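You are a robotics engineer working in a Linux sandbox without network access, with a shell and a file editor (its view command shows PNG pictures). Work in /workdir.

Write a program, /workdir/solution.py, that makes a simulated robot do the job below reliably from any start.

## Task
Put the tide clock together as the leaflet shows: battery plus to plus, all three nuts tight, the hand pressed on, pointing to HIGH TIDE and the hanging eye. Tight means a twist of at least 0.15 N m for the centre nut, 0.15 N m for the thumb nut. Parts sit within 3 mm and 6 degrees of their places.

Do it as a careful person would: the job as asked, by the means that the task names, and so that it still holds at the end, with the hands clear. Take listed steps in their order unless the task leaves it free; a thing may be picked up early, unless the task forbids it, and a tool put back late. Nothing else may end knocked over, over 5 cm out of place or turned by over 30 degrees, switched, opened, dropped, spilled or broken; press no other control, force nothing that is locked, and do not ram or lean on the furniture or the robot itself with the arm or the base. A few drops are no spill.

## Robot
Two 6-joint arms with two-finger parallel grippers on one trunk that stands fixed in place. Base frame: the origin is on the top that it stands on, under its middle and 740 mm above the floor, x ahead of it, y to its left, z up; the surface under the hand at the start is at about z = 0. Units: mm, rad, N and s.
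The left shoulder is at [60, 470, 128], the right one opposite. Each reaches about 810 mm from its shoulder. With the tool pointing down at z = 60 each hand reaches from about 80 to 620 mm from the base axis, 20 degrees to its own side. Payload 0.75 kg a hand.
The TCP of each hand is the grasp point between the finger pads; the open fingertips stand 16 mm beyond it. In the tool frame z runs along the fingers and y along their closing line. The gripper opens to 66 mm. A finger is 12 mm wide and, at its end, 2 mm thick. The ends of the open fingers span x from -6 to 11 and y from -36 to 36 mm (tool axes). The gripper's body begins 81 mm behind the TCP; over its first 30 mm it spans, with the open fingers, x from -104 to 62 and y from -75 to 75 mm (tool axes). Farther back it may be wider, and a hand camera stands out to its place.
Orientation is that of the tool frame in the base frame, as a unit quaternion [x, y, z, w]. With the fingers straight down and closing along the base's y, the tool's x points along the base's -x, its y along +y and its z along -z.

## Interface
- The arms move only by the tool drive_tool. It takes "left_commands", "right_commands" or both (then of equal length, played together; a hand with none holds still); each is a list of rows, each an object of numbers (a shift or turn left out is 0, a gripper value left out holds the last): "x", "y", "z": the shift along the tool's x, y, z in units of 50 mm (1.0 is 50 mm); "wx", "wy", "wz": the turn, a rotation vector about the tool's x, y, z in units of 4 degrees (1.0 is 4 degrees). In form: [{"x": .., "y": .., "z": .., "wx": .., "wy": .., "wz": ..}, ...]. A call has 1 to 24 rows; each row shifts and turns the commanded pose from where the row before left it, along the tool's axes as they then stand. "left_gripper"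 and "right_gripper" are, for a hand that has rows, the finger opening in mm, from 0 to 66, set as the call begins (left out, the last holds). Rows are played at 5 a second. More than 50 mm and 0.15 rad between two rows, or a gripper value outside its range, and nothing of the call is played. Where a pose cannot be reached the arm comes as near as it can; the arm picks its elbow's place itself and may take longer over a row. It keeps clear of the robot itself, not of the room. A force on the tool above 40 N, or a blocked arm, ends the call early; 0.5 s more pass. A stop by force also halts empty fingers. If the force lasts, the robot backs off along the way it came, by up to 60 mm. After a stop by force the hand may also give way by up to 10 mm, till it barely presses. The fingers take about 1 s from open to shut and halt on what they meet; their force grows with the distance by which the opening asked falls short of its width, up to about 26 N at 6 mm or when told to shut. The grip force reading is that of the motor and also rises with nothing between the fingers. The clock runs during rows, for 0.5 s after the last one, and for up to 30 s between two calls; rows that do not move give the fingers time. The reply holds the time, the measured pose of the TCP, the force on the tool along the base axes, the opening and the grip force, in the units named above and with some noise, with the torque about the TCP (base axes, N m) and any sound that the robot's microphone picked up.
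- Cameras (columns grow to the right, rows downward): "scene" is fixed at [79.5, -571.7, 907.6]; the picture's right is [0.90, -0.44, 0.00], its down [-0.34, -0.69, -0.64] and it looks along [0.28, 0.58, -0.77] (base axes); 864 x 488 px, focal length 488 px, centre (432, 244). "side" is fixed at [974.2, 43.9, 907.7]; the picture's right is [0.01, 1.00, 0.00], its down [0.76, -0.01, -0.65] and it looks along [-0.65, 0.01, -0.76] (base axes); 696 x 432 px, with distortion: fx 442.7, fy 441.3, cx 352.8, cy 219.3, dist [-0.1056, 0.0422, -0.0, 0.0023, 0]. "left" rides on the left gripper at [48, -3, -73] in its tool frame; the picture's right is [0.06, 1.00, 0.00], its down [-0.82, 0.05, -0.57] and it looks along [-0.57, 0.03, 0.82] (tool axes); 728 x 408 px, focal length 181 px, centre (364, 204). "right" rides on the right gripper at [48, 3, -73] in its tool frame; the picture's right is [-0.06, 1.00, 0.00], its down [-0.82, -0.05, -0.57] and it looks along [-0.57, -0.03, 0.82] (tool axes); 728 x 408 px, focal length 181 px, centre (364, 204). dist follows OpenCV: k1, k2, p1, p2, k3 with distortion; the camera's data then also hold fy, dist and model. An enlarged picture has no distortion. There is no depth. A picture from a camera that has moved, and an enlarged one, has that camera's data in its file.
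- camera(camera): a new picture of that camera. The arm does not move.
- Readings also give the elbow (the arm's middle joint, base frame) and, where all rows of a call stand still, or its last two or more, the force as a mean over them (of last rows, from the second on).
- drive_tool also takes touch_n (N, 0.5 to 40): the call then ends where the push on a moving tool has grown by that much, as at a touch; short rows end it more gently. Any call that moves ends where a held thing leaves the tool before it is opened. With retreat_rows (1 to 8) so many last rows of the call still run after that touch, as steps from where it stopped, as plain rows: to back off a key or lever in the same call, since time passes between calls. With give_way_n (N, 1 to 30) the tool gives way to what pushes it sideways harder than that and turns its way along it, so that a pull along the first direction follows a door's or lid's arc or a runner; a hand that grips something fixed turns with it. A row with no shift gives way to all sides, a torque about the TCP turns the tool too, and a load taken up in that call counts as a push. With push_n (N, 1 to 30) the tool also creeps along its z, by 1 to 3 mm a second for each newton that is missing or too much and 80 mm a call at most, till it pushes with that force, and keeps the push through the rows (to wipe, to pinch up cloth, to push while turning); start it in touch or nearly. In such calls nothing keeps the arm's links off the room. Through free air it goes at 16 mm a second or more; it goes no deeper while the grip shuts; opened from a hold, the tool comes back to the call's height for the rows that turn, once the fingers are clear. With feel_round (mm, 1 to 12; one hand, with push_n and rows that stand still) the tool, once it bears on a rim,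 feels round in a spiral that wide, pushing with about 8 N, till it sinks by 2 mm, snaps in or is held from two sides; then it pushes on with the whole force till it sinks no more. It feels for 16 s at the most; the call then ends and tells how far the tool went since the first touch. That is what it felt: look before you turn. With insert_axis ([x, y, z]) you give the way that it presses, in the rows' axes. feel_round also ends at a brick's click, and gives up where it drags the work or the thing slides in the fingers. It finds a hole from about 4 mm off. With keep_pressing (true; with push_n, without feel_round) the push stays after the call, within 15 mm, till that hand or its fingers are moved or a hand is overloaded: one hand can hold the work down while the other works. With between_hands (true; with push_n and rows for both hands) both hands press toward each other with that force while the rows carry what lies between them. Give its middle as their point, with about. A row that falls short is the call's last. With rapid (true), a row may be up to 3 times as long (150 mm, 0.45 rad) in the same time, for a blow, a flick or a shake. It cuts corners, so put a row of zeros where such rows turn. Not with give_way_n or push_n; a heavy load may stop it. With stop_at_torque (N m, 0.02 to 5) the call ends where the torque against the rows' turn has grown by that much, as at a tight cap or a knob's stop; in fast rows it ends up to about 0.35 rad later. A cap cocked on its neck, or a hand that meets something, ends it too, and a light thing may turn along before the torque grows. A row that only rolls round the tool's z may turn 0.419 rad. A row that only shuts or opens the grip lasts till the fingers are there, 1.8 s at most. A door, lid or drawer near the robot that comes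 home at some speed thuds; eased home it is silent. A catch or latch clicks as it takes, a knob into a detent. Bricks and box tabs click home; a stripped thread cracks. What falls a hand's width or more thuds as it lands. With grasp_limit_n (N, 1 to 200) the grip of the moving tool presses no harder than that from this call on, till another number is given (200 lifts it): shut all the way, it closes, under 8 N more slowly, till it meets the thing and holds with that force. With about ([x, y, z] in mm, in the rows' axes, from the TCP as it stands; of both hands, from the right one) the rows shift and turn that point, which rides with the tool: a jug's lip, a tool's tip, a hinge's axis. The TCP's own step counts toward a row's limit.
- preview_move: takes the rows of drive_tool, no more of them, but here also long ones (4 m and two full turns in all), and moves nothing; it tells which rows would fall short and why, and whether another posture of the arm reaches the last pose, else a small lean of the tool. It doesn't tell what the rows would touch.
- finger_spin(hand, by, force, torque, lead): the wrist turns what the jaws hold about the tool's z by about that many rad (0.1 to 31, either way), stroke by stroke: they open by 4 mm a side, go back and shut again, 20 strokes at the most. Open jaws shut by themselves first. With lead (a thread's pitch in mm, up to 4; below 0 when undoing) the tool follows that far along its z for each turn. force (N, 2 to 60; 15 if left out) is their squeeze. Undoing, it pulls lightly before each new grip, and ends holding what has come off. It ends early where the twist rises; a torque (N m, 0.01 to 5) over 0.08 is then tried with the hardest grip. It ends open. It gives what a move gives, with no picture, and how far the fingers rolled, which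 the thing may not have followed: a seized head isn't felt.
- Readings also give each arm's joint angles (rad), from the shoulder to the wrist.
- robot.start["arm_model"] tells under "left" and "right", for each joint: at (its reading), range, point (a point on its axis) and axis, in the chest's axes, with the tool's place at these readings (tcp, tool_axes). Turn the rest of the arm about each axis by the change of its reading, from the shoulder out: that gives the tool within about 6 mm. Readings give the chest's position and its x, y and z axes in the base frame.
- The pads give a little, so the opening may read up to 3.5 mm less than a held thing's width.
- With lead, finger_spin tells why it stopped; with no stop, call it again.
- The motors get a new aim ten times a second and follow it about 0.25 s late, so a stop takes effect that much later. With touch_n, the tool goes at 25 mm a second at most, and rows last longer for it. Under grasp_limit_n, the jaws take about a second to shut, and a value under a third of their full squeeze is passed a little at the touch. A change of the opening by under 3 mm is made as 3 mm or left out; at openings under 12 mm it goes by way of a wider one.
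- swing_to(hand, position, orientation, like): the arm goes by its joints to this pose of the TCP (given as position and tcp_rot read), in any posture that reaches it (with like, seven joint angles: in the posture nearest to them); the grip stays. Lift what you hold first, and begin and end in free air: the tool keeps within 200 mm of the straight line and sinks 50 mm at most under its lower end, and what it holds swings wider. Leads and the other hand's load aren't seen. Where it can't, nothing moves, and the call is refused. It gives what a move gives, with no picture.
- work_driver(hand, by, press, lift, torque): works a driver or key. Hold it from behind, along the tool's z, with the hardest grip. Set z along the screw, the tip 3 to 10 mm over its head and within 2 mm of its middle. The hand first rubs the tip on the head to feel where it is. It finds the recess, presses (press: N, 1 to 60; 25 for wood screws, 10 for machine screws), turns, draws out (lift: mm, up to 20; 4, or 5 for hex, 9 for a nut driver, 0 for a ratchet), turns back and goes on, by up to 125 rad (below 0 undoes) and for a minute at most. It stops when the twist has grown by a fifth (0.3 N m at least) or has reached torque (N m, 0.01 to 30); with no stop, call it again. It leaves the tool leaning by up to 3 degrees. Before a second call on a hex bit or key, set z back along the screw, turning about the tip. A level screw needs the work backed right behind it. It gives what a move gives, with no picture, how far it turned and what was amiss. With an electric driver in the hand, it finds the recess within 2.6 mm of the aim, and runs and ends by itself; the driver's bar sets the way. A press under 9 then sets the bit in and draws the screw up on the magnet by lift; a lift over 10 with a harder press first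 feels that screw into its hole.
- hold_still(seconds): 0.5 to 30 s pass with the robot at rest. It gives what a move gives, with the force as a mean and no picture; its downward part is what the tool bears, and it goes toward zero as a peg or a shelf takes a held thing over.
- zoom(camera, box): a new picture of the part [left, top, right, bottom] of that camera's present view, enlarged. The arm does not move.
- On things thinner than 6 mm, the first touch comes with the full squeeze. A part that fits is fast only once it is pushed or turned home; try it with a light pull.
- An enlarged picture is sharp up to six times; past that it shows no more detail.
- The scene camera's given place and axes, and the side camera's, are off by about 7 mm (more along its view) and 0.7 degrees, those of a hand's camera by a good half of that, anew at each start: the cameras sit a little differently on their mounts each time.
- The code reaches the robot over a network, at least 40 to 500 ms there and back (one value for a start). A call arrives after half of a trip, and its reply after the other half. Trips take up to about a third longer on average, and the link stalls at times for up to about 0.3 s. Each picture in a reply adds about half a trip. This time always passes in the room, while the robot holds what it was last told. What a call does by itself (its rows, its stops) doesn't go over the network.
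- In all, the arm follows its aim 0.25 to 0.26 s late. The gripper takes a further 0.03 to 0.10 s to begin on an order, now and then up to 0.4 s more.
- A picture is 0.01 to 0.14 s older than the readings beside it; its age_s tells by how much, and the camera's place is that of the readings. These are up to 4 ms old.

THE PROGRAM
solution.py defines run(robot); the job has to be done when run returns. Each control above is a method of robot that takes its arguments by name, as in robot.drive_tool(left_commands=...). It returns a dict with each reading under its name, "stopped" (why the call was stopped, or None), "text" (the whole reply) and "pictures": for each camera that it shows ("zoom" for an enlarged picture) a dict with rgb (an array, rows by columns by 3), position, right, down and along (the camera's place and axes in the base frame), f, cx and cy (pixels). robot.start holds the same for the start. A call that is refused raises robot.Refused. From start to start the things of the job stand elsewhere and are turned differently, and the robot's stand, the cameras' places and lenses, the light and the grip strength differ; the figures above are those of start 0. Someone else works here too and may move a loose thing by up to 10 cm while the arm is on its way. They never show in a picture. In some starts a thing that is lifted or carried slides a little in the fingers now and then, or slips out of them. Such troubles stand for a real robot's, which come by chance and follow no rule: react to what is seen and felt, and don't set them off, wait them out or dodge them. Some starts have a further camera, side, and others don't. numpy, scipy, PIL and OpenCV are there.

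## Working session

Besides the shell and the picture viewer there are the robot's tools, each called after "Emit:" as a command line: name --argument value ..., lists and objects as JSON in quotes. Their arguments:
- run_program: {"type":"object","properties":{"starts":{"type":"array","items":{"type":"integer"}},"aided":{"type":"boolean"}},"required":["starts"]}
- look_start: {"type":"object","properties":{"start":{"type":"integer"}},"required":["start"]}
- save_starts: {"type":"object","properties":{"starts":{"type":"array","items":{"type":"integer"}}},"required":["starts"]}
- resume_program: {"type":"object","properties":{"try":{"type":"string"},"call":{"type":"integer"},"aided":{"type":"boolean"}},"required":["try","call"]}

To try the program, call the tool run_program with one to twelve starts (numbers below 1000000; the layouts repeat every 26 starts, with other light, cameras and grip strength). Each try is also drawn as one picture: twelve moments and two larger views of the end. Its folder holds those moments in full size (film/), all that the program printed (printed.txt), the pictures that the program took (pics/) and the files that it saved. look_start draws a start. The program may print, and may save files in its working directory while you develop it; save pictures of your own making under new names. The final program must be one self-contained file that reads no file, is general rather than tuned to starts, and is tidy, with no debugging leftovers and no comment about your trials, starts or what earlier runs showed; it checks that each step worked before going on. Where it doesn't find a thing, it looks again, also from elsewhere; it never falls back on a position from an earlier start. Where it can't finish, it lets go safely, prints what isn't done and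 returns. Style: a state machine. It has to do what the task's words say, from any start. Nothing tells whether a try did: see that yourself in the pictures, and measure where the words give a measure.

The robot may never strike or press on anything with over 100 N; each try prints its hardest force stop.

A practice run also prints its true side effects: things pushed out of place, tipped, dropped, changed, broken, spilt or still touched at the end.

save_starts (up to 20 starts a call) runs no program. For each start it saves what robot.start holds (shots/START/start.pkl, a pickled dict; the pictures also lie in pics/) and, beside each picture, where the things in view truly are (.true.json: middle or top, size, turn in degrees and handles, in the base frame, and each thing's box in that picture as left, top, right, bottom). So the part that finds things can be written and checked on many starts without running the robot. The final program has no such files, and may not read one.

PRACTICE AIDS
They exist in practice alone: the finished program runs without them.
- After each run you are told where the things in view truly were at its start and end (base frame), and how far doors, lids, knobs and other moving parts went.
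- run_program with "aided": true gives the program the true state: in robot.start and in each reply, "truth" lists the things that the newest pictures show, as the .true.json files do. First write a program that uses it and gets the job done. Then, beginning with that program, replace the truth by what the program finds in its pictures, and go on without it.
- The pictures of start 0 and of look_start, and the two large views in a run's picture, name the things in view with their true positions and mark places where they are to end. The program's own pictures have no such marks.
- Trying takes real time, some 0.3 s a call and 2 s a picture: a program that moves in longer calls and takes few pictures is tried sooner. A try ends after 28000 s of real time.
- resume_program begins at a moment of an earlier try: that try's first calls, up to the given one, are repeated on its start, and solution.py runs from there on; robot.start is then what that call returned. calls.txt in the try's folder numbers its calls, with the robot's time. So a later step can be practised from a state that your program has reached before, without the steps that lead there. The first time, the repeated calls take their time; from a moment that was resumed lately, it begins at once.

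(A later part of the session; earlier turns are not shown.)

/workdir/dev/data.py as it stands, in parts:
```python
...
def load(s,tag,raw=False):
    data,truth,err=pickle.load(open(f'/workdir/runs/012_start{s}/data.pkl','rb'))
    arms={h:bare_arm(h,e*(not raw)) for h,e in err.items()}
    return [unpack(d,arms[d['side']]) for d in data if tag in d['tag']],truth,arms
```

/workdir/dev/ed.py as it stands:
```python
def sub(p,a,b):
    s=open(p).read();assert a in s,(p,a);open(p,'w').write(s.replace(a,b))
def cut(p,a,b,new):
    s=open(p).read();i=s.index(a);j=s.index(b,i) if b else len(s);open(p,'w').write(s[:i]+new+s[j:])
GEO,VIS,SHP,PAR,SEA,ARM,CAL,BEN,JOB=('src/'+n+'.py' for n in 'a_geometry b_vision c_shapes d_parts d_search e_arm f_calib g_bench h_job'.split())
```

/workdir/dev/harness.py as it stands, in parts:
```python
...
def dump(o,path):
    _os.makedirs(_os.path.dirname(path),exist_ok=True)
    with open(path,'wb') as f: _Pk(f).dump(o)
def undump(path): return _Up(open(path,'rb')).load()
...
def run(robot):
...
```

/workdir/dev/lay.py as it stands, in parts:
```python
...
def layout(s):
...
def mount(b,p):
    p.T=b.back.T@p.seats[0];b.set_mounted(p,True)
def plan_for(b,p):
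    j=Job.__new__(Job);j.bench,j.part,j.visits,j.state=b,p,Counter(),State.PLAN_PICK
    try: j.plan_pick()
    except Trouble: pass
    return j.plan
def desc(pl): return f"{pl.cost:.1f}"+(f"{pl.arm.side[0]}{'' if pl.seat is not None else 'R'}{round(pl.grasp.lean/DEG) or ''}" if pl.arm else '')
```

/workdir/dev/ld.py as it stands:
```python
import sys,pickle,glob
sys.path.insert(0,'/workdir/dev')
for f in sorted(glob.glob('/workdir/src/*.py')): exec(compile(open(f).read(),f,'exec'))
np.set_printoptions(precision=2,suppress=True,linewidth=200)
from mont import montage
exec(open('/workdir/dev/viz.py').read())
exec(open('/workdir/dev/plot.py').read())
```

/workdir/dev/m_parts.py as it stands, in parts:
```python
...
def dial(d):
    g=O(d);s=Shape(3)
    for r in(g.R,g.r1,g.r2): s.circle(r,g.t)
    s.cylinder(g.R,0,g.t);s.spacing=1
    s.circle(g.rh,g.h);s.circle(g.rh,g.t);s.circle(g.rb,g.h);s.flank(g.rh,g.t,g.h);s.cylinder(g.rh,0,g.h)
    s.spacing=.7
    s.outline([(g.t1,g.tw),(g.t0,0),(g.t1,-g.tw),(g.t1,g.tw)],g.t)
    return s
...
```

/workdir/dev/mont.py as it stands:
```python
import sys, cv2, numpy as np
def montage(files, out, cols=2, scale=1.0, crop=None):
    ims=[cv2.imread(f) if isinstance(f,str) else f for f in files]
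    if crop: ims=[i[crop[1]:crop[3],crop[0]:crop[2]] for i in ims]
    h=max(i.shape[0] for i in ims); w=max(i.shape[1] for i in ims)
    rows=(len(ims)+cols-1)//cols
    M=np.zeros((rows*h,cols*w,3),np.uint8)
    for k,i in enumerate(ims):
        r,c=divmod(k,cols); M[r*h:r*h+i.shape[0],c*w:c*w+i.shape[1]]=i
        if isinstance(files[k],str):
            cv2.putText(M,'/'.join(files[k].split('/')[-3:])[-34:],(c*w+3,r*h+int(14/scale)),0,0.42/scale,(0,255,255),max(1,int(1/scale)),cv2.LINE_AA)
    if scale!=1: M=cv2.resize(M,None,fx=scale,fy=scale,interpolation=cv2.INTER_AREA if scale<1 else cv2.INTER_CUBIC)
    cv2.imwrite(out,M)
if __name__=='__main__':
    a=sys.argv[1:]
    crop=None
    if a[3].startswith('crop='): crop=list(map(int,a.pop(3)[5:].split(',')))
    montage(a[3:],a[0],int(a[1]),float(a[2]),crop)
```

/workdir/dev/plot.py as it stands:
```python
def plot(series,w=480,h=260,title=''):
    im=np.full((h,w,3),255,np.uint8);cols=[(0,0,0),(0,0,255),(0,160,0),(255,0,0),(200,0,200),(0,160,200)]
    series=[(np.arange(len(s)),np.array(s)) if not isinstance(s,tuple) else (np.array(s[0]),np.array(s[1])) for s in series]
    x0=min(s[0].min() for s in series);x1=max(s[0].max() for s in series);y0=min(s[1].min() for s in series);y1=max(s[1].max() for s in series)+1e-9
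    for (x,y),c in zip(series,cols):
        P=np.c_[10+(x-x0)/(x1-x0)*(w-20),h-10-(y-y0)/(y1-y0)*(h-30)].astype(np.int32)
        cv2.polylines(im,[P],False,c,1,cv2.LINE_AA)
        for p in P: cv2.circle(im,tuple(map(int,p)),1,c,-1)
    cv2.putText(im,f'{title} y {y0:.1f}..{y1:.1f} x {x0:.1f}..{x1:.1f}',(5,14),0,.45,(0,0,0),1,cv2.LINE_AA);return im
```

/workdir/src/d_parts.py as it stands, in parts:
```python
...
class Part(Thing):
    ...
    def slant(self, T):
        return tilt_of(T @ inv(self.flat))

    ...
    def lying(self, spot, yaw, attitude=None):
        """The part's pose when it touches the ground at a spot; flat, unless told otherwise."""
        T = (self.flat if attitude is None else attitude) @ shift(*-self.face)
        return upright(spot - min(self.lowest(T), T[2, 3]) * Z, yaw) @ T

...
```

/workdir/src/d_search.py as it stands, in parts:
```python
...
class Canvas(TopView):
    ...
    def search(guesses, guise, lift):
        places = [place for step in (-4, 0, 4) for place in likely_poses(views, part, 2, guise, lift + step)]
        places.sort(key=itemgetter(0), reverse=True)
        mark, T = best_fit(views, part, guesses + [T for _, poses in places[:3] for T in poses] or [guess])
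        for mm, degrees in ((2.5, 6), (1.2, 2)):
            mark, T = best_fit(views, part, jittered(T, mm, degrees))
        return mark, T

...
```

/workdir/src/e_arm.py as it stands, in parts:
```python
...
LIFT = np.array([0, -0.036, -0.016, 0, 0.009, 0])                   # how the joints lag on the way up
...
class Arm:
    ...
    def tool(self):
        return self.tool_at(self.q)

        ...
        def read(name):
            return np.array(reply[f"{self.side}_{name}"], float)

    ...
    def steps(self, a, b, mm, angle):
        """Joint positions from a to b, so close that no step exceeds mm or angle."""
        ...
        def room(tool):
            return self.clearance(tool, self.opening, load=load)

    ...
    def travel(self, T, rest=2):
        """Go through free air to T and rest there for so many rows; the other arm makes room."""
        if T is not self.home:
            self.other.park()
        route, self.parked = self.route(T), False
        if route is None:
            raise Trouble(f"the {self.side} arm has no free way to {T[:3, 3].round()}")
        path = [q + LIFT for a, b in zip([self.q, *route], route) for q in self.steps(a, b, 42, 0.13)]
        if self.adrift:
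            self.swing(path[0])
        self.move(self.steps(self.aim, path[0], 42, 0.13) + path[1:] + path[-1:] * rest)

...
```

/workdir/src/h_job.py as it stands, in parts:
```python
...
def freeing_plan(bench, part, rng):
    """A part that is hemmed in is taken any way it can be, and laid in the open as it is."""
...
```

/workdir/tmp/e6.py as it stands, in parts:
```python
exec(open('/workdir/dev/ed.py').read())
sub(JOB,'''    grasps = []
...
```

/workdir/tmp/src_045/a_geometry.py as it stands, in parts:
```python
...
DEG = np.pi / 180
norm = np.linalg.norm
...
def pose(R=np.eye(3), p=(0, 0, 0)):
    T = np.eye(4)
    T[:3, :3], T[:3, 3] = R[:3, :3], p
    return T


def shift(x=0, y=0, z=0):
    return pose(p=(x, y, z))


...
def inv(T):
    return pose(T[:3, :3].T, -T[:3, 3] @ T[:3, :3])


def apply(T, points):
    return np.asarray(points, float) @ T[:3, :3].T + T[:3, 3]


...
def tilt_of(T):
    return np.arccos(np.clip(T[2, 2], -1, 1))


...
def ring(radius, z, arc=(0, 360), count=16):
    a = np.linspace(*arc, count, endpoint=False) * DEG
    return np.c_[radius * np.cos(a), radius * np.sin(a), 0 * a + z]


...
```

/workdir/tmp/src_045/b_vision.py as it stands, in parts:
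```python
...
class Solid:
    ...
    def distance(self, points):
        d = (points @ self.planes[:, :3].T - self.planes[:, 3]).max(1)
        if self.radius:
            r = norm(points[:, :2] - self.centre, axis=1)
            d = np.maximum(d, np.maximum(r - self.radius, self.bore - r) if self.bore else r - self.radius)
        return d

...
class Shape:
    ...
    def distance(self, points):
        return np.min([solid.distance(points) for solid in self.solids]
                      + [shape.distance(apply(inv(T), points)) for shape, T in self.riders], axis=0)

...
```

```bash
cd /workdir; cat dev/t_mc2.py; grep -n "TROUBLE\|X DROP\|inspect thumb\|<\|plan thumb\|cand thumb" runs/049_start213/out.txt | sed 's/  */ /g' | cut -c1-180 | grep -A40 "plan thumb" | head -64
```

```text
exec(open('/workdir/dev/lay.py').read())
cases=pickle.load(open(sys.argv[1],'rb'))
if sys.argv[1][-5]=='1': cases.insert(0,(70,4,upright((482,237,5),-77*DEG)@spin(Y,9*DEG)@spin(X,-90*DEG)@shift(-12,0,-5.5)))
for s,i,T in cases:
    b=layout(s);b.leaflet.T=b.leaflet.T@shift(-9)
    for p in b.parts[:i]: mount(b,p)
    p=b.parts[i];p.T=T;t=time.time();pl=plan_for(b,p)
    x=''
    if pl.arm: U=T@pl.grasp.T;x=f'w{pl.grasp.width} o{pl.opening} tooltilt {tilt_of(U@DOWN)/DEG:.0f} cant {np.arcsin(U[2,1])/DEG:.0f} tip {apply(inv(T)@U,(3.4,0,16))} -> tilt {tilt_of(pl.place)/DEG:.0f}'
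    print(s,p.name,int(p.fallen(T)),p.spot.round(),desc(pl),x,f'{time.time()-t:.0f}s',flush=True)
476:[577 1633] plan thumb nut relay 1.65 left lean 10 38.94 [178. 180. 0. 180. 0.]
485:[586 1668] < drive_tool {'stopped': 'stopped in row 14 (left hand): the held thing left the tool', 'heard': 'thud, thud'}
486:[586 1668] TROUBLE the left arm was stopped: stopped in row 14 (left hand): the held thing left the tool; the commanded pose is now the measured one
488:[587 1669] < drive_tool {'heard': 'thud'}
495:[599 1695] inspect thumb nut None marks [0.25] [[109, -608, -733, -169], [224, -277, 15, -178]]
496:[601 1708] cand thumb nut [(0.21, [219.0, 233.0, 17.0]), (0.16, [286.0, 228.0, 16.0]), (0.12, [430.0, 227.0, 17.0])]
497:[605 1715] inspect thumb nut None marks [0.45] [[109, -608, -733, -169], [224, -277, 15, -178]]
498:[607 1731] cand thumb nut [(0.22, [218.0, 228.0, 18.0]), (0.17, [441.0, 229.0, 16.0]), (0.05, [216.0, 277.0, 18.0])]
499:[611 1739] inspect thumb nut None marks [0.41] [[109, -608, -733, -169], [224, -277, 15, -178]]
500:[617 1760] inspect thumb nut [ 228.26 -280.45 8.53 -175.26 0. ] marks [0.88] [[109, -608, -733, -169], [224, -277, 15, -178]]
503:[617 1760] plan thumb nut relay 0.11 right lean 0 38.94 [ 146. 68. 0. -135. 0.]
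518:[638 1815] inspect thumb nut [145.7 67.46 -0.27 179.98 0. ] marks [0.87] [[109, -608, -733, -169], [139, 70, 7, -138]]
521:[638 1815] plan thumb nut direct 0.07 left lean 0 38.94 [ 299.94 28.38 55.84 -166.37 0. ]
528:[644 1833] TROUBLE the fingers missed the thumb nut
536:[656 1860] inspect thumb nut None marks [0.26] [[109, -608, -733, -169], [164, 127, 7, -148]]
537:[658 1873] cand thumb nut [(0.98, [171.0, 124.0, 15.0]), (0.27, [203.0, -37.0, 18.0]), (0.08, [298.0, -22.0, 18.0])]
538:[662 1880] inspect thumb nut [170.8 124.23 0.17 50.16 0. ] marks [0.87] [[109, -608, -733, -169], [164, 127, 7, -148]]
541:[662 1880] plan thumb nut direct 0.07 left lean 0 38.94 [299.77 28.34 55.84 58.62 0. ]
554:[676 1913] X DROP thumb nut ALIGN 2 12 at [ -1.57 -70.63 136.39 -143.53 1.86]
555:[678 1917] TROUBLE the left arm was stopped: the held thing left the tool
562:[689 1942] inspect thumb nut None marks [0.45] [[109, -608, -733, -169], [292, 30, 71, 17]]
563:[693 1964] inspect thumb nut [300.34 28.86 66.29 -95.77 35.48] marks [0.77] [[109, -608, -733, -169], [292, 30, 71, 17]] off [ 0.49 0.44 10.68 25.47 -24.71 -4.25] [[303, 101, 3
566:[693 1964] plan thumb nut direct 0.72 left lean 0 38.94 [299.83 28.43 55.61 -76.38 0. ]
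581:[709 2008] X DROP thumb nut ALIGN 8 11 at [ 2.45 -67.83 102.55 81.67 0.42]
582:[711 2011] TROUBLE the left arm was stopped: the held thing left the tool
590:[725 2040] inspect thumb nut None marks [0.49] [[109, -608, -733, -169], [367, -3, 10, 2]]
591:[729 2062] inspect thumb nut None marks [0.38] [[109, -608, -733, -169], [367, -3, 10, 2]]
592:[731 2083] cand thumb nut [(0.71, [371.0, -2.0, 16.0]), (0.22, [206.0, -35.0, 15.0]), (0.17, [449.0, -7.0, 16.0])]
593:[737 2101] inspect thumb nut [374.35 -11.43 6.24 127.52 43.14] marks [0.79] [[109, -608, -733, -169], [367, -3, 10, 2]]
596:[737 2101] plan thumb nut relay 2.26 left lean -20 38.94 [130. 36. 0. 90. 0.]
611:[758 2168] inspect thumb nut [128.78 36.53 0.16 135.38 0. ] marks [0.88] [[109, -608, -733, -169], [123, 39, 7, -40]]
614:[758 2168] plan thumb nut direct 0.08 left lean 0 38.94 [299.68 28.4 55.96 148.6 0. ]
713:[864 2443] inspect thumb nut [ 297.65 27.87 56.14 -130.63 0. ] marks [0.76] [[109, -608, -733, -169], [292, 32, 63, -138]] off [-0.35 -0.11 0.15 0. 0. 6.71] [[302, 101, 35, -92
741:[898 2516] inspect thumb nut [ 297.28 27.95 56.33 -123.87 0. ] marks [0.75] [[109, -608, -733, -169], [291, 32, 62, 61]] off [-0.15 -0.12 0.24 0. 0. -1.19] [[302, 101, 35, -92]
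751:[906 2536] inspect thumb nut None marks [0.31] [[109, -608, -733, -169], [291, 32, 62, 61]]
752:[908 2548] cand thumb nut [(0.43, [384.0, 96.0, 15.0]), (0.21, [223.0, 233.0, 17.0]), (0.17, [361.0, 229.0, 17.0])]
753:[912 2556] inspect thumb nut None marks [0.38] [[109, -608, -733, -169], [291, 32, 62, 61]]
754:[916 2580] inspect thumb nut None marks [0.41] [[109, -608, -733, -169], [291, 32, 62, 61]]
755:[918 2592] cand thumb nut [(0.2, [221.0, 233.0, 17.0]), (0.02, [215.0, 284.0, 17.0])]
758:[941 2638] cand thumb nut [(0.47, [388.0, 94.0, 18.0]), (0.34, [585.0, -539.0, 17.0]), (0.33, [384.0, 335.0, 17.0])]
759:[941 2638] cand thumb nut [(0.47, [388.0, 94.0, 18.0]), (0.34, [585.0, -539.0, 17.0]), (0.33, [384.0, 335.0, 17.0])]
760:[945 2659] inspect thumb nut None marks [0.45] [[109, -608, -733, -169], [291, 32, 62, 61]]
761:[950 2688] inspect thumb nut None marks [0.42] [[109, -608, -733, -169], [291, 32, 62, 61]]
762:[955 2706] inspect thumb nut None marks [0.32] [[109, -608, -733, -169], [291, 32, 62, 61]]
763:[960 2726] inspect thumb nut None marks [0.44] [[109, -608, -733, -169], [291, 32, 62, 61]]
764:[965 2745] inspect thumb nut None marks [0.47] [[109, -608, -733, -169], [291, 32, 62, 61]]
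765:[967 2766] cand thumb nut [(0.44, [378.0, 99.0, 32.0]), (0.28, [261.0, 110.0, 55.0]), (0.28, [339.0, 156.0, 36.0])]
766:[971 2776] inspect thumb nut None marks [0.43] [[109, -608, -733, -169], [291, 32, 62, 61]]
767:[975 2800] inspect thumb nut None marks [0.38] [[109, -608, -733, -169], [291, 32, 62, 61]]
768:[979 2823] inspect thumb nut None marks [0.33] [[109, -608, -733, -169], [291, 32, 62, 61]]
769:[979 2823] TROUBLE the thumb nut isn't to be seen
775:[988 2862] inspect thumb nut None marks [0.43] [[109, -608, -733, -169], [291, 32, 62, 61]]
776:[990 2873] cand thumb nut [(0.41, [604.0, -535.0, 16.0]), (0.37, [507.0, -598.0, 16.0]), (0.25, [610.0, -560.0, 15.0])]
777:[994 2881] inspect thumb nut None marks [0.42] [[109, -608, -733, -169], [291, 32, 62, 61]]
778:[998 2895] inspect thumb nut None marks [0.35] [[109, -608, -733, -169], [291, 32, 62, 61]]
779:[1000 2907] cand thumb nut [(0.34, [640.0, -609.0, 17.0]), (0.29, [621.0, -564.0, 17.0]), (0.26, [539.0, -547.0, 16.0])]
780:[1005 2922] inspect thumb nut None marks [0.43] [[109, -608, -733, -169], [291, 32, 62, 61]]
781:[1010 2941] inspect thumb nut None marks [0.48] [[109, -608, -733, -169], [291, 32, 62, 61]]
784:[1032 2992] cand thumb nut [(0.46, [389.0, 94.0, 17.0]), (0.38, [384.0, 334.0, 17.0]), (0.35, [344.0, -604.0, 18.0])]
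785:[1032 2992] cand thumb nut [(0.46, [389.0, 94.0, 17.0]), (0.38, [384.0, 334.0, 17.0]), (0.35, [344.0, -604.0, 18.0])]
786:[1036 3011] inspect thumb nut None marks [0.38] [[109, -608, -733, -169], [291, 32, 62, 61]]
787:[1040 3033] inspect thumb nut None marks [0.24] [[109, -608, -733, -169], [291, 32, 62, 61]]
788:[1045 3047] inspect thumb nut None marks [0.5] [[109, -608, -733, -169], [291, 32, 62, 61]]
789:[1049 3061] inspect thumb nut None marks [0.37] [[109, -608, -733, -169], [291, 32, 62, 61]]
```

```bash
cd /workdir; sed -n 472,494p runs/049_start213/out.txt | sed 's/  */ /g' | cut -c1-180; cat > tmp/t4.py <<'E'
import sys,re
exec(open('/workdir/dev/ld.py').read());exec(open('/workdir/dev/harness.py').read())
for f in sorted(glob.glob('runs/0[3-4]*/out.txt')):
    L=open(f).read().split('\n');run=os.path.dirname(f)
    for i,l in enumerate(L):
        if '< drive_tool' in l and 'held thing left' in l:
            n=l[1:].split()[0];st=[x for x in L[:i] if '=====' in x][-1].split()[3:5]
            c=glob.glob(f'{run}/ck/{n}_RECOVER*')
            if not c: continue
            try:
                j=undump(c[0]);a=j.arm;p=a.held;T=a.tool@p.in_hand
            except Exception as e: continue
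            nxt=[x for x in L[i:] if 'inspect '+p.name in x and 'None' not in x][:1]
            pos=np.array([float(v) for v in re.search(r'\[([^\]]*)\] marks',nxt[0]).group(1).split()]) if nxt else None
            print(run[5:],st,re.search(r'row \d+',l).group(0) if 'row' in l else '',T[:3,3].round(),'->',None if pos is None else (round(norm(pos[:2]-T[:2,3])),round(pos[4])))
E
python3 tmp/t4.py 2>&1 | cut -c1-150
```

```text
[572 1612] ===== LOCATE thumbnut cpu 491
[577 1633] inspect thumb nut [454.63 20.69 0.28 176.35 0. ] marks [0.66] [[448, 26, 7, -176], [224, -277, 15, -178]]
[577 1633] ===== CHECK thumbnut cpu 497
[577 1633] ===== PLAN_PICK thumbnut cpu 497
[577 1633] plan thumb nut relay 1.65 left lean 10 38.94 [178. 180. 0. 180. 0.]
[577 1633] ===== PICK thumbnut cpu 501
[579 1648] glance thumb nut True 0.89 148 [ 0.28 0.04 -0.37 0. 0. 0. ]
[580 1650] grip 39 39.0
[581 1653] descend left [ 3. 1.31 5.27 0.11 0.88 -0.37] F [-0.8 -0.1 1.3]
[582 1656] descend left [-0.21 -0.42 -1.39 -0.22 -0.08 0.29] F [ 1.1 -0.7 1.6]
[583 1660] descend left [ 0.82 0.5 -0.3 -0.08 0.14 0.03] F [ 0.3 -0.2 1.6]
[584 1661] grip 0 21.2
[585 1664] ===== LAY_DOWN thumbnut cpu 501
[586 1668] < drive_tool {'stopped': 'stopped in row 14 (left hand): the held thing left the tool', 'heard': 'thud, thud'}
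[586 1668] TROUBLE the left arm was stopped: stopped in row 14 (left hand): the held thing left the tool; the commanded pose is now the measured one
[586 1668] ===== RECOVER thumbnut cpu 501
[587 1669] < drive_tool {'heard': 'thud'}
[588 1670] grip 11 11.0
[590 1675] grip 66 65.5
[590 1675] ===== LOCATE_BACK thumbnut cpu 501
[595 1681] inspect back [301.6 97.36 -0.16 -1.37 0. ] marks [0.86] [[303, 101, 35, -91]]
[595 1681] ===== CHOOSE thumbnut cpu 510
[595 1681] ===== LOCATE thumbnut cpu 510
Traceback (most recent call last):
  File "/workdir/tmp/t4.py", line 4, in <module>
    L=open(f).read().split('\n');run=os.path.dirname(f)
                                     ^^
NameError: name 'os' is not defined. Did you mean: '_os'? Or did you forget to import 'os'?
```

```bash
cd /workdir; sed -i 's/^import sys,re/import sys,re,os/' tmp/t4.py; python3 tmp/t4.py 2>&1 | cut -c1-150
```

```text
045_start156 ['ALIGN', 'dial'] row 6 [345. 110. 130.] -> None
045_start160 ['PICK', 'dial'] row 9 [385. 341.  82.] -> (1, 0)
045_start160 ['ALIGN', 'dial'] row 12 [299. 104.  92.] -> (2, 0)
045_start161 ['PICK', 'dial'] row 8 [392. 333.  82.] -> (7, 0)
045_start161 ['LAY_DOWN', 'thumbnut'] row 5 [403.  39. 135.] -> (76, 0)
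045_start161 ['PICK', 'thumbnut'] row 8 [406. 116.  57.] -> (16, 90)
045_start167 ['ALIGN', 'movement'] row 11 [292.  82.  38.] -> (5, 0)
048_start202 ['PICK', 'rim'] row 7 [ 404. -127.   69.] -> (15, 0)
048_start203 ['PICK', 'centrenut'] row 8 [196. -75.  64.] -> (34, 178)
048_start206 ['PICK', 'thumbnut'] row 9 [  95. -114.   70.] -> (33, 179)
048_start206 ['PICK', 'thumbnut'] row 8 [112. -85.  72.] -> (47, 0)
048_start210 ['PICK', 'centrenut'] row 9 [160.   1.  56.] -> (1, 0)
049_start213 ['CARRY', 'rim'] row 4 [377. -41. 123.] -> (100, 0)
049_start213 ['LAY_DOWN', 'thumbnut'] row 14 [188. 166.  72.] -> (448, 0)
049_start215 ['ALIGN', 'battery'] row 11 [283.  96.  45.] -> (1, 90)
049_start215 ['PICK', 'thumbnut'] row 8 [347.  -5.  77.] -> (41, 90)
049_start215 ['LAY_DOWN', 'thumbnut'] row 7 [238. -82.  84.] -> (37, 179)
049_start215 ['PICK', 'thumbnut'] row 7 [123. -47.  74.] -> (10, 0)
049_start215 ['PICK', 'thumbnut'] row 7 [130. -39.  55.] -> (1, 0)
049_start216 ['PICK', 'rim'] row 8 [ 348. -202.   68.] -> (16, 0)
049_start216 ['PICK', 'thumbnut'] row 6 [374. 228.  76.] -> (1, 179)
049_start216 ['PICK', 'thumbnut'] row 5 [399. 422.  65.] -> (27, 179)
049_start220 ['PICK', 'centrenut'] row 8 [427.  44.  67.] -> (39, 0)
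049_start220 ['PICK', 'thumbnut'] row 8 [ 258. -269.   71.] -> (34, 180)
049_start220 ['PICK', 'thumbnut'] row 8 [ 554. -159.   56.] -> (2, 0)
```

```bash
cd /workdir; python3 - <<'E'
exec(open('dev/ed.py').read())
sub(ARM,'''"""Go through free air to T and rest there for so many rows; the other arm makes room."""''','''"""Go through free air to T, gently with a load, and rest for so many rows; the other arm makes room."""''')
sub(ARM,"""        path = [q + LIFT for a, b in zip([self.q, *route], route) for q in self.steps(a, b, 42, 0.13)]
""","""        stride = 22 if self.held else 42
        path = [q + LIFT for a, b in zip([self.q, *route], route) for q in self.steps(a, b, stride, 0.13)]
""")
E
cat dev/t_mc.py; ls shots | tr '\n' ' '
```

```text
exec(open('/workdir/dev/lay.py').read())
def scatter(b,p,rng,fallen):
    c0=p.spot*[1,1,0]
    for _ in range(200):
        c=c0+100*np.sqrt(rng.random())*ring(1,0,(a:=rng.random()*360,a+1),1)[0]
        if c[0]<0 or c[0]>640: continue
        att=None
        if fallen:
            G=[g for g in p.guises[1] if abs(tilt_of(g)/DEG-90)<5 or tilt_of(g)>3];att=pose(G[rng.integers(len(G))])
        T=p.lying(c,rng.random()*6.28,att)
        on=[bo.shape.distance(apply(inv(bo.T),apply(T,p.shape.points)*[1,1,0]))<0 for bo in b.boards]
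        if any(o.any() and not o.all() for o in on): continue
        if any(o.all() for o in on): T=shift(z=8)@T
        if all(t.shape.distance(apply(inv(t.T),apply(T,p.shape.points))).min()>3 for t in b.things if t.T is not None and t is not p and t not in b.boards): return T
def pickable(b,p):
    if p.fallen(p.T):
        sp=list(handy_spots(b,p,p.spot,3));return tipping_plan(b,p,p.T,sp,angles(8)).arm is not None
    return any(strain(a,p.T@g.T,min(g.width+9,OPEN),p)<np.inf for g in sorted(p.grasps,key=lambda g:g.cost) for a in b.arms)
if __name__=='__main__':
  cases=[];N=Counter();B=Counter()
  for s in map(int,sys.argv[2:]):
    b=layout(s);b.leaflet.T=b.leaflet.T@shift(-9);rng=np.random.default_rng(s)
    for i,p in enumerate(list(b.parts)):
        T0=p.T
        if T0 is not None and p is not b.dial:
            for fallen in (0,)*8+(1,)*5*(len(p.guises)>1):
                p.T=T0;T=scatter(b,p,rng,fallen)
                if T is None: continue
                p.T=T;N[p.name,fallen]+=1
                if not pickable(b,p): B[p.name,fallen]+=1;cases.append((s,i,T));print(s,p.name,fallen,p.spot.round(),round(yaw_of(T)/DEG),flush=True)
        mount(b,p)
  print({k:f'{B[k]}/{N[k]}' for k in N});pickle.dump(cases,open(sys.argv[1],'wb'))
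0 1 10 1000 1001 1002 1003 1004 1005 1006 1007 1008 1009 1010 1011 1012 1014 1015 1016 1017 1018 1019 1020 11 12 13 14 15 159 16 162 163 17 18 19 2 20 21 22 23 24 25 3 4 5 6 7 70 8 9 
```

```bash
cd /workdir; cat > dev/t_mc3.py <<'E'
exec(open('/workdir/dev/lay.py').read())
def gap(b,p,T):
    pts=apply(T,p.shape.points)
    return min((t.shape.distance(apply(inv(t.T),pts)).min(),t.name) for t in b.things if t.T is not None and t is not p and norm((t.T-T)[:2,3])<t.extent+80)
def attitude(p,rng):
    if p.can_fall and p.name!='dial' and rng.random()<.7:
        G=[g for g in p.guises[1] if abs(tilt_of(g)/DEG-90)<5 or tilt_of(g)>3];return pose(G[rng.integers(len(G))])
def rolled(b,p,rng):
    for _ in range(300):
        mode=rng.choice(['table','table','back','dial'])
        z={'table':0.2,'back':18.2,'dial':41.4}[mode];r={'table':rng.uniform(90,260),'back':rng.uniform(0,72),'dial':rng.uniform(0,42)}[mode]
        if mode=='dial' and not b.dial.mounted: continue
        c=apply(b.back.T,ring(r,0,(a:=rng.random()*360,a+1),1)[0])+z*Z
        T=p.lying(c,rng.random()*6.28,attitude(p,rng))
        if gap(b,p,T)[0]<0.1: continue
        if mode!='table': return T,mode
        d=ring(1,0,(a:=rng.random()*360,a+1),1)[0]
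        for k in range(150):
            U=shift(*d)@T;g,n=gap(b,p,U)
            if g<0.5: return T,n
            T=U
            if not 0<T[0,3]<660: break
for s in map(int,sys.argv[2:]):
    b=layout(s);b.leaflet.T=b.leaflet.T@shift(-9);rng=np.random.default_rng(s);cases=[]
    for i,p in enumerate(list(b.parts)):
        if p.name in('battery','centre nut','hand') or i==6:
            for _ in range(3):
                r=rolled(b,p,rng)
                if r is None: continue
                p.T=r[0];t=time.time();pl=plan_for(b,p)
                print(s,p.name,r[1],'tilt',round(p.slant(p.T)/DEG),apply(inv(b.back.T),p.spot).round(),desc(pl),f'{time.time()-t:.0f}s',flush=True)
                if pl.arm is None: pickle.dump((s,i,p.T),open(f'tmp/case_{s}_{i}_{_}.pkl','wb'))
        mount(b,p)
E
(timeout 570 python3 dev/t_mc3.py x 0 2 4 6 10 12 14 > tmp/mc_a.txt 2>&1 &) ; timeout 570 python3 dev/t_mc3.py x 1 3 5 7 11 13 15 > tmp/mc_b.txt 2>&1; cat tmp/mc_a.txt tmp/mc_b.txt | wc -l; grep -h "inf\|Error" tmp/mc_a.txt tmp/mc_b.txt
```

```text
168
12 hand back tilt 0 [ 55. -18.  20.] inf 5s
7 hand back tilt 90 [-23.  39.  25.] inf 19s
13 hand board tilt 180 [140. 223.   8.] inf 6s
15 hand back tilt 90 [-13.  61.  25.] inf 17s
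```

```bash
cd /workdir; cat > tmp/t5.py <<'E'
exec(open('/workdir/dev/lay.py').read())
for f in sorted(glob.glob('tmp/case_*.pkl')):
    s,i,T=pickle.load(open(f,'rb'));b=layout(s);b.leaflet.T=b.leaflet.T@shift(-9)
    for p in b.parts[:i]: mount(b,p)
    p=b.parts[i];p.T=T
    pts=apply(T,p.shape.points)
    print(f,T[:3,3].round(),[(t.name,t.shape.distance(apply(inv(t.T),pts)).min().round(1)) for t in b.things if t.T is not None and t is not p and t.shape.distance(apply(inv(t.T),pts)).min()<40])
    print([desc(freeing_plan(b,p,np.random.default_rng(k))) for k in range(1,7)])
E
python3 tmp/t5.py
```

```text
tmp/case_12_4_0.pkl [388. 100.  18.] [('back', np.float64(0.2))]
['inf', '12.1lR', '16.4lR', 'inf', 'inf', '14.7lR']
tmp/case_13_4_0.pkl [475. 297.  10.] [('leaflet', np.float64(18.9)), ('board', np.float64(0.5))]
['inf', 'inf', 'inf', 'inf', 'inf', '6.8lR']
tmp/case_15_4_1.pkl [285. 162.  25.] [('back', np.float64(0.2))]
['14.5lR', '17.0lR', 'inf', '14.2lR', 'inf', '12.6lR']
tmp/case_7_4_1.pkl [291. 137.  25.] [('back', np.float64(0.2))]
['inf', 'inf', 'inf', 'inf', 'inf', 'inf']
```

```bash
cd /workdir; cat src/*.py > solution.py; awk 'length>120{print FILENAME": "FNR}' solution.py; python3 -m pyflakes solution.py 2>&1 | head; python3 -c "
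import ast,re,collections
s=open('solution.py').read();t=ast.parse(s)
names=collections.Counter(re.findall(r'[A-Za-z_]\w*',s))
for n in ast.walk(t):
    if isinstance(n,(ast.FunctionDef,ast.ClassDef)) and names[n.name]<2 and names[n.name.upper()]<2: print('unused',n.name)
    if isinstance(n,ast.Name) and isinstance(n.ctx,ast.Store) and names[n.id]<2: print('unused var',n.id)
"; sed -n 1,40p solution.py; cp solution.py tmp/solution_050.py; rm -rf tmp/src_050; cp -r src tmp/src_050
```

```text
python3.13: No module named pyflakes
"""Put the tide clock together: battery, movement, dial, centre nut, hand, rim, two thumb nuts.

The hand cameras survey the table, and each arm is calibrated on the clock's back. Then
each part is found by fitting its model to pictures, picked up, watched in the fingers,
put on its seat, and checked there. The state machine is the class Job, at the end.

Units are mm, rad and N; a pose is a 4 x 4 matrix, in the base frame unless said otherwise.
"""

from collections import Counter
from contextlib import suppress
from enum import Enum, auto
from functools import lru_cache
from itertools import product
from operator import itemgetter

import cv2
import numpy as np
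from scipy.optimize import least_squares
from scipy.spatial.transform import Rotation

# ---------------------------------------------------------------- geometry

X, Y, Z = np.eye(3)
DEG = np.pi / 180
norm = np.linalg.norm


def unit(v):
    return v / norm(v, axis=-1, keepdims=True)


def ramp(x, a, b):
    return np.clip((x - a) / (b - a), 0, 1)


def turn(rotvec):
    return cv2.Rodrigues(np.array(rotvec, float))[0]
```

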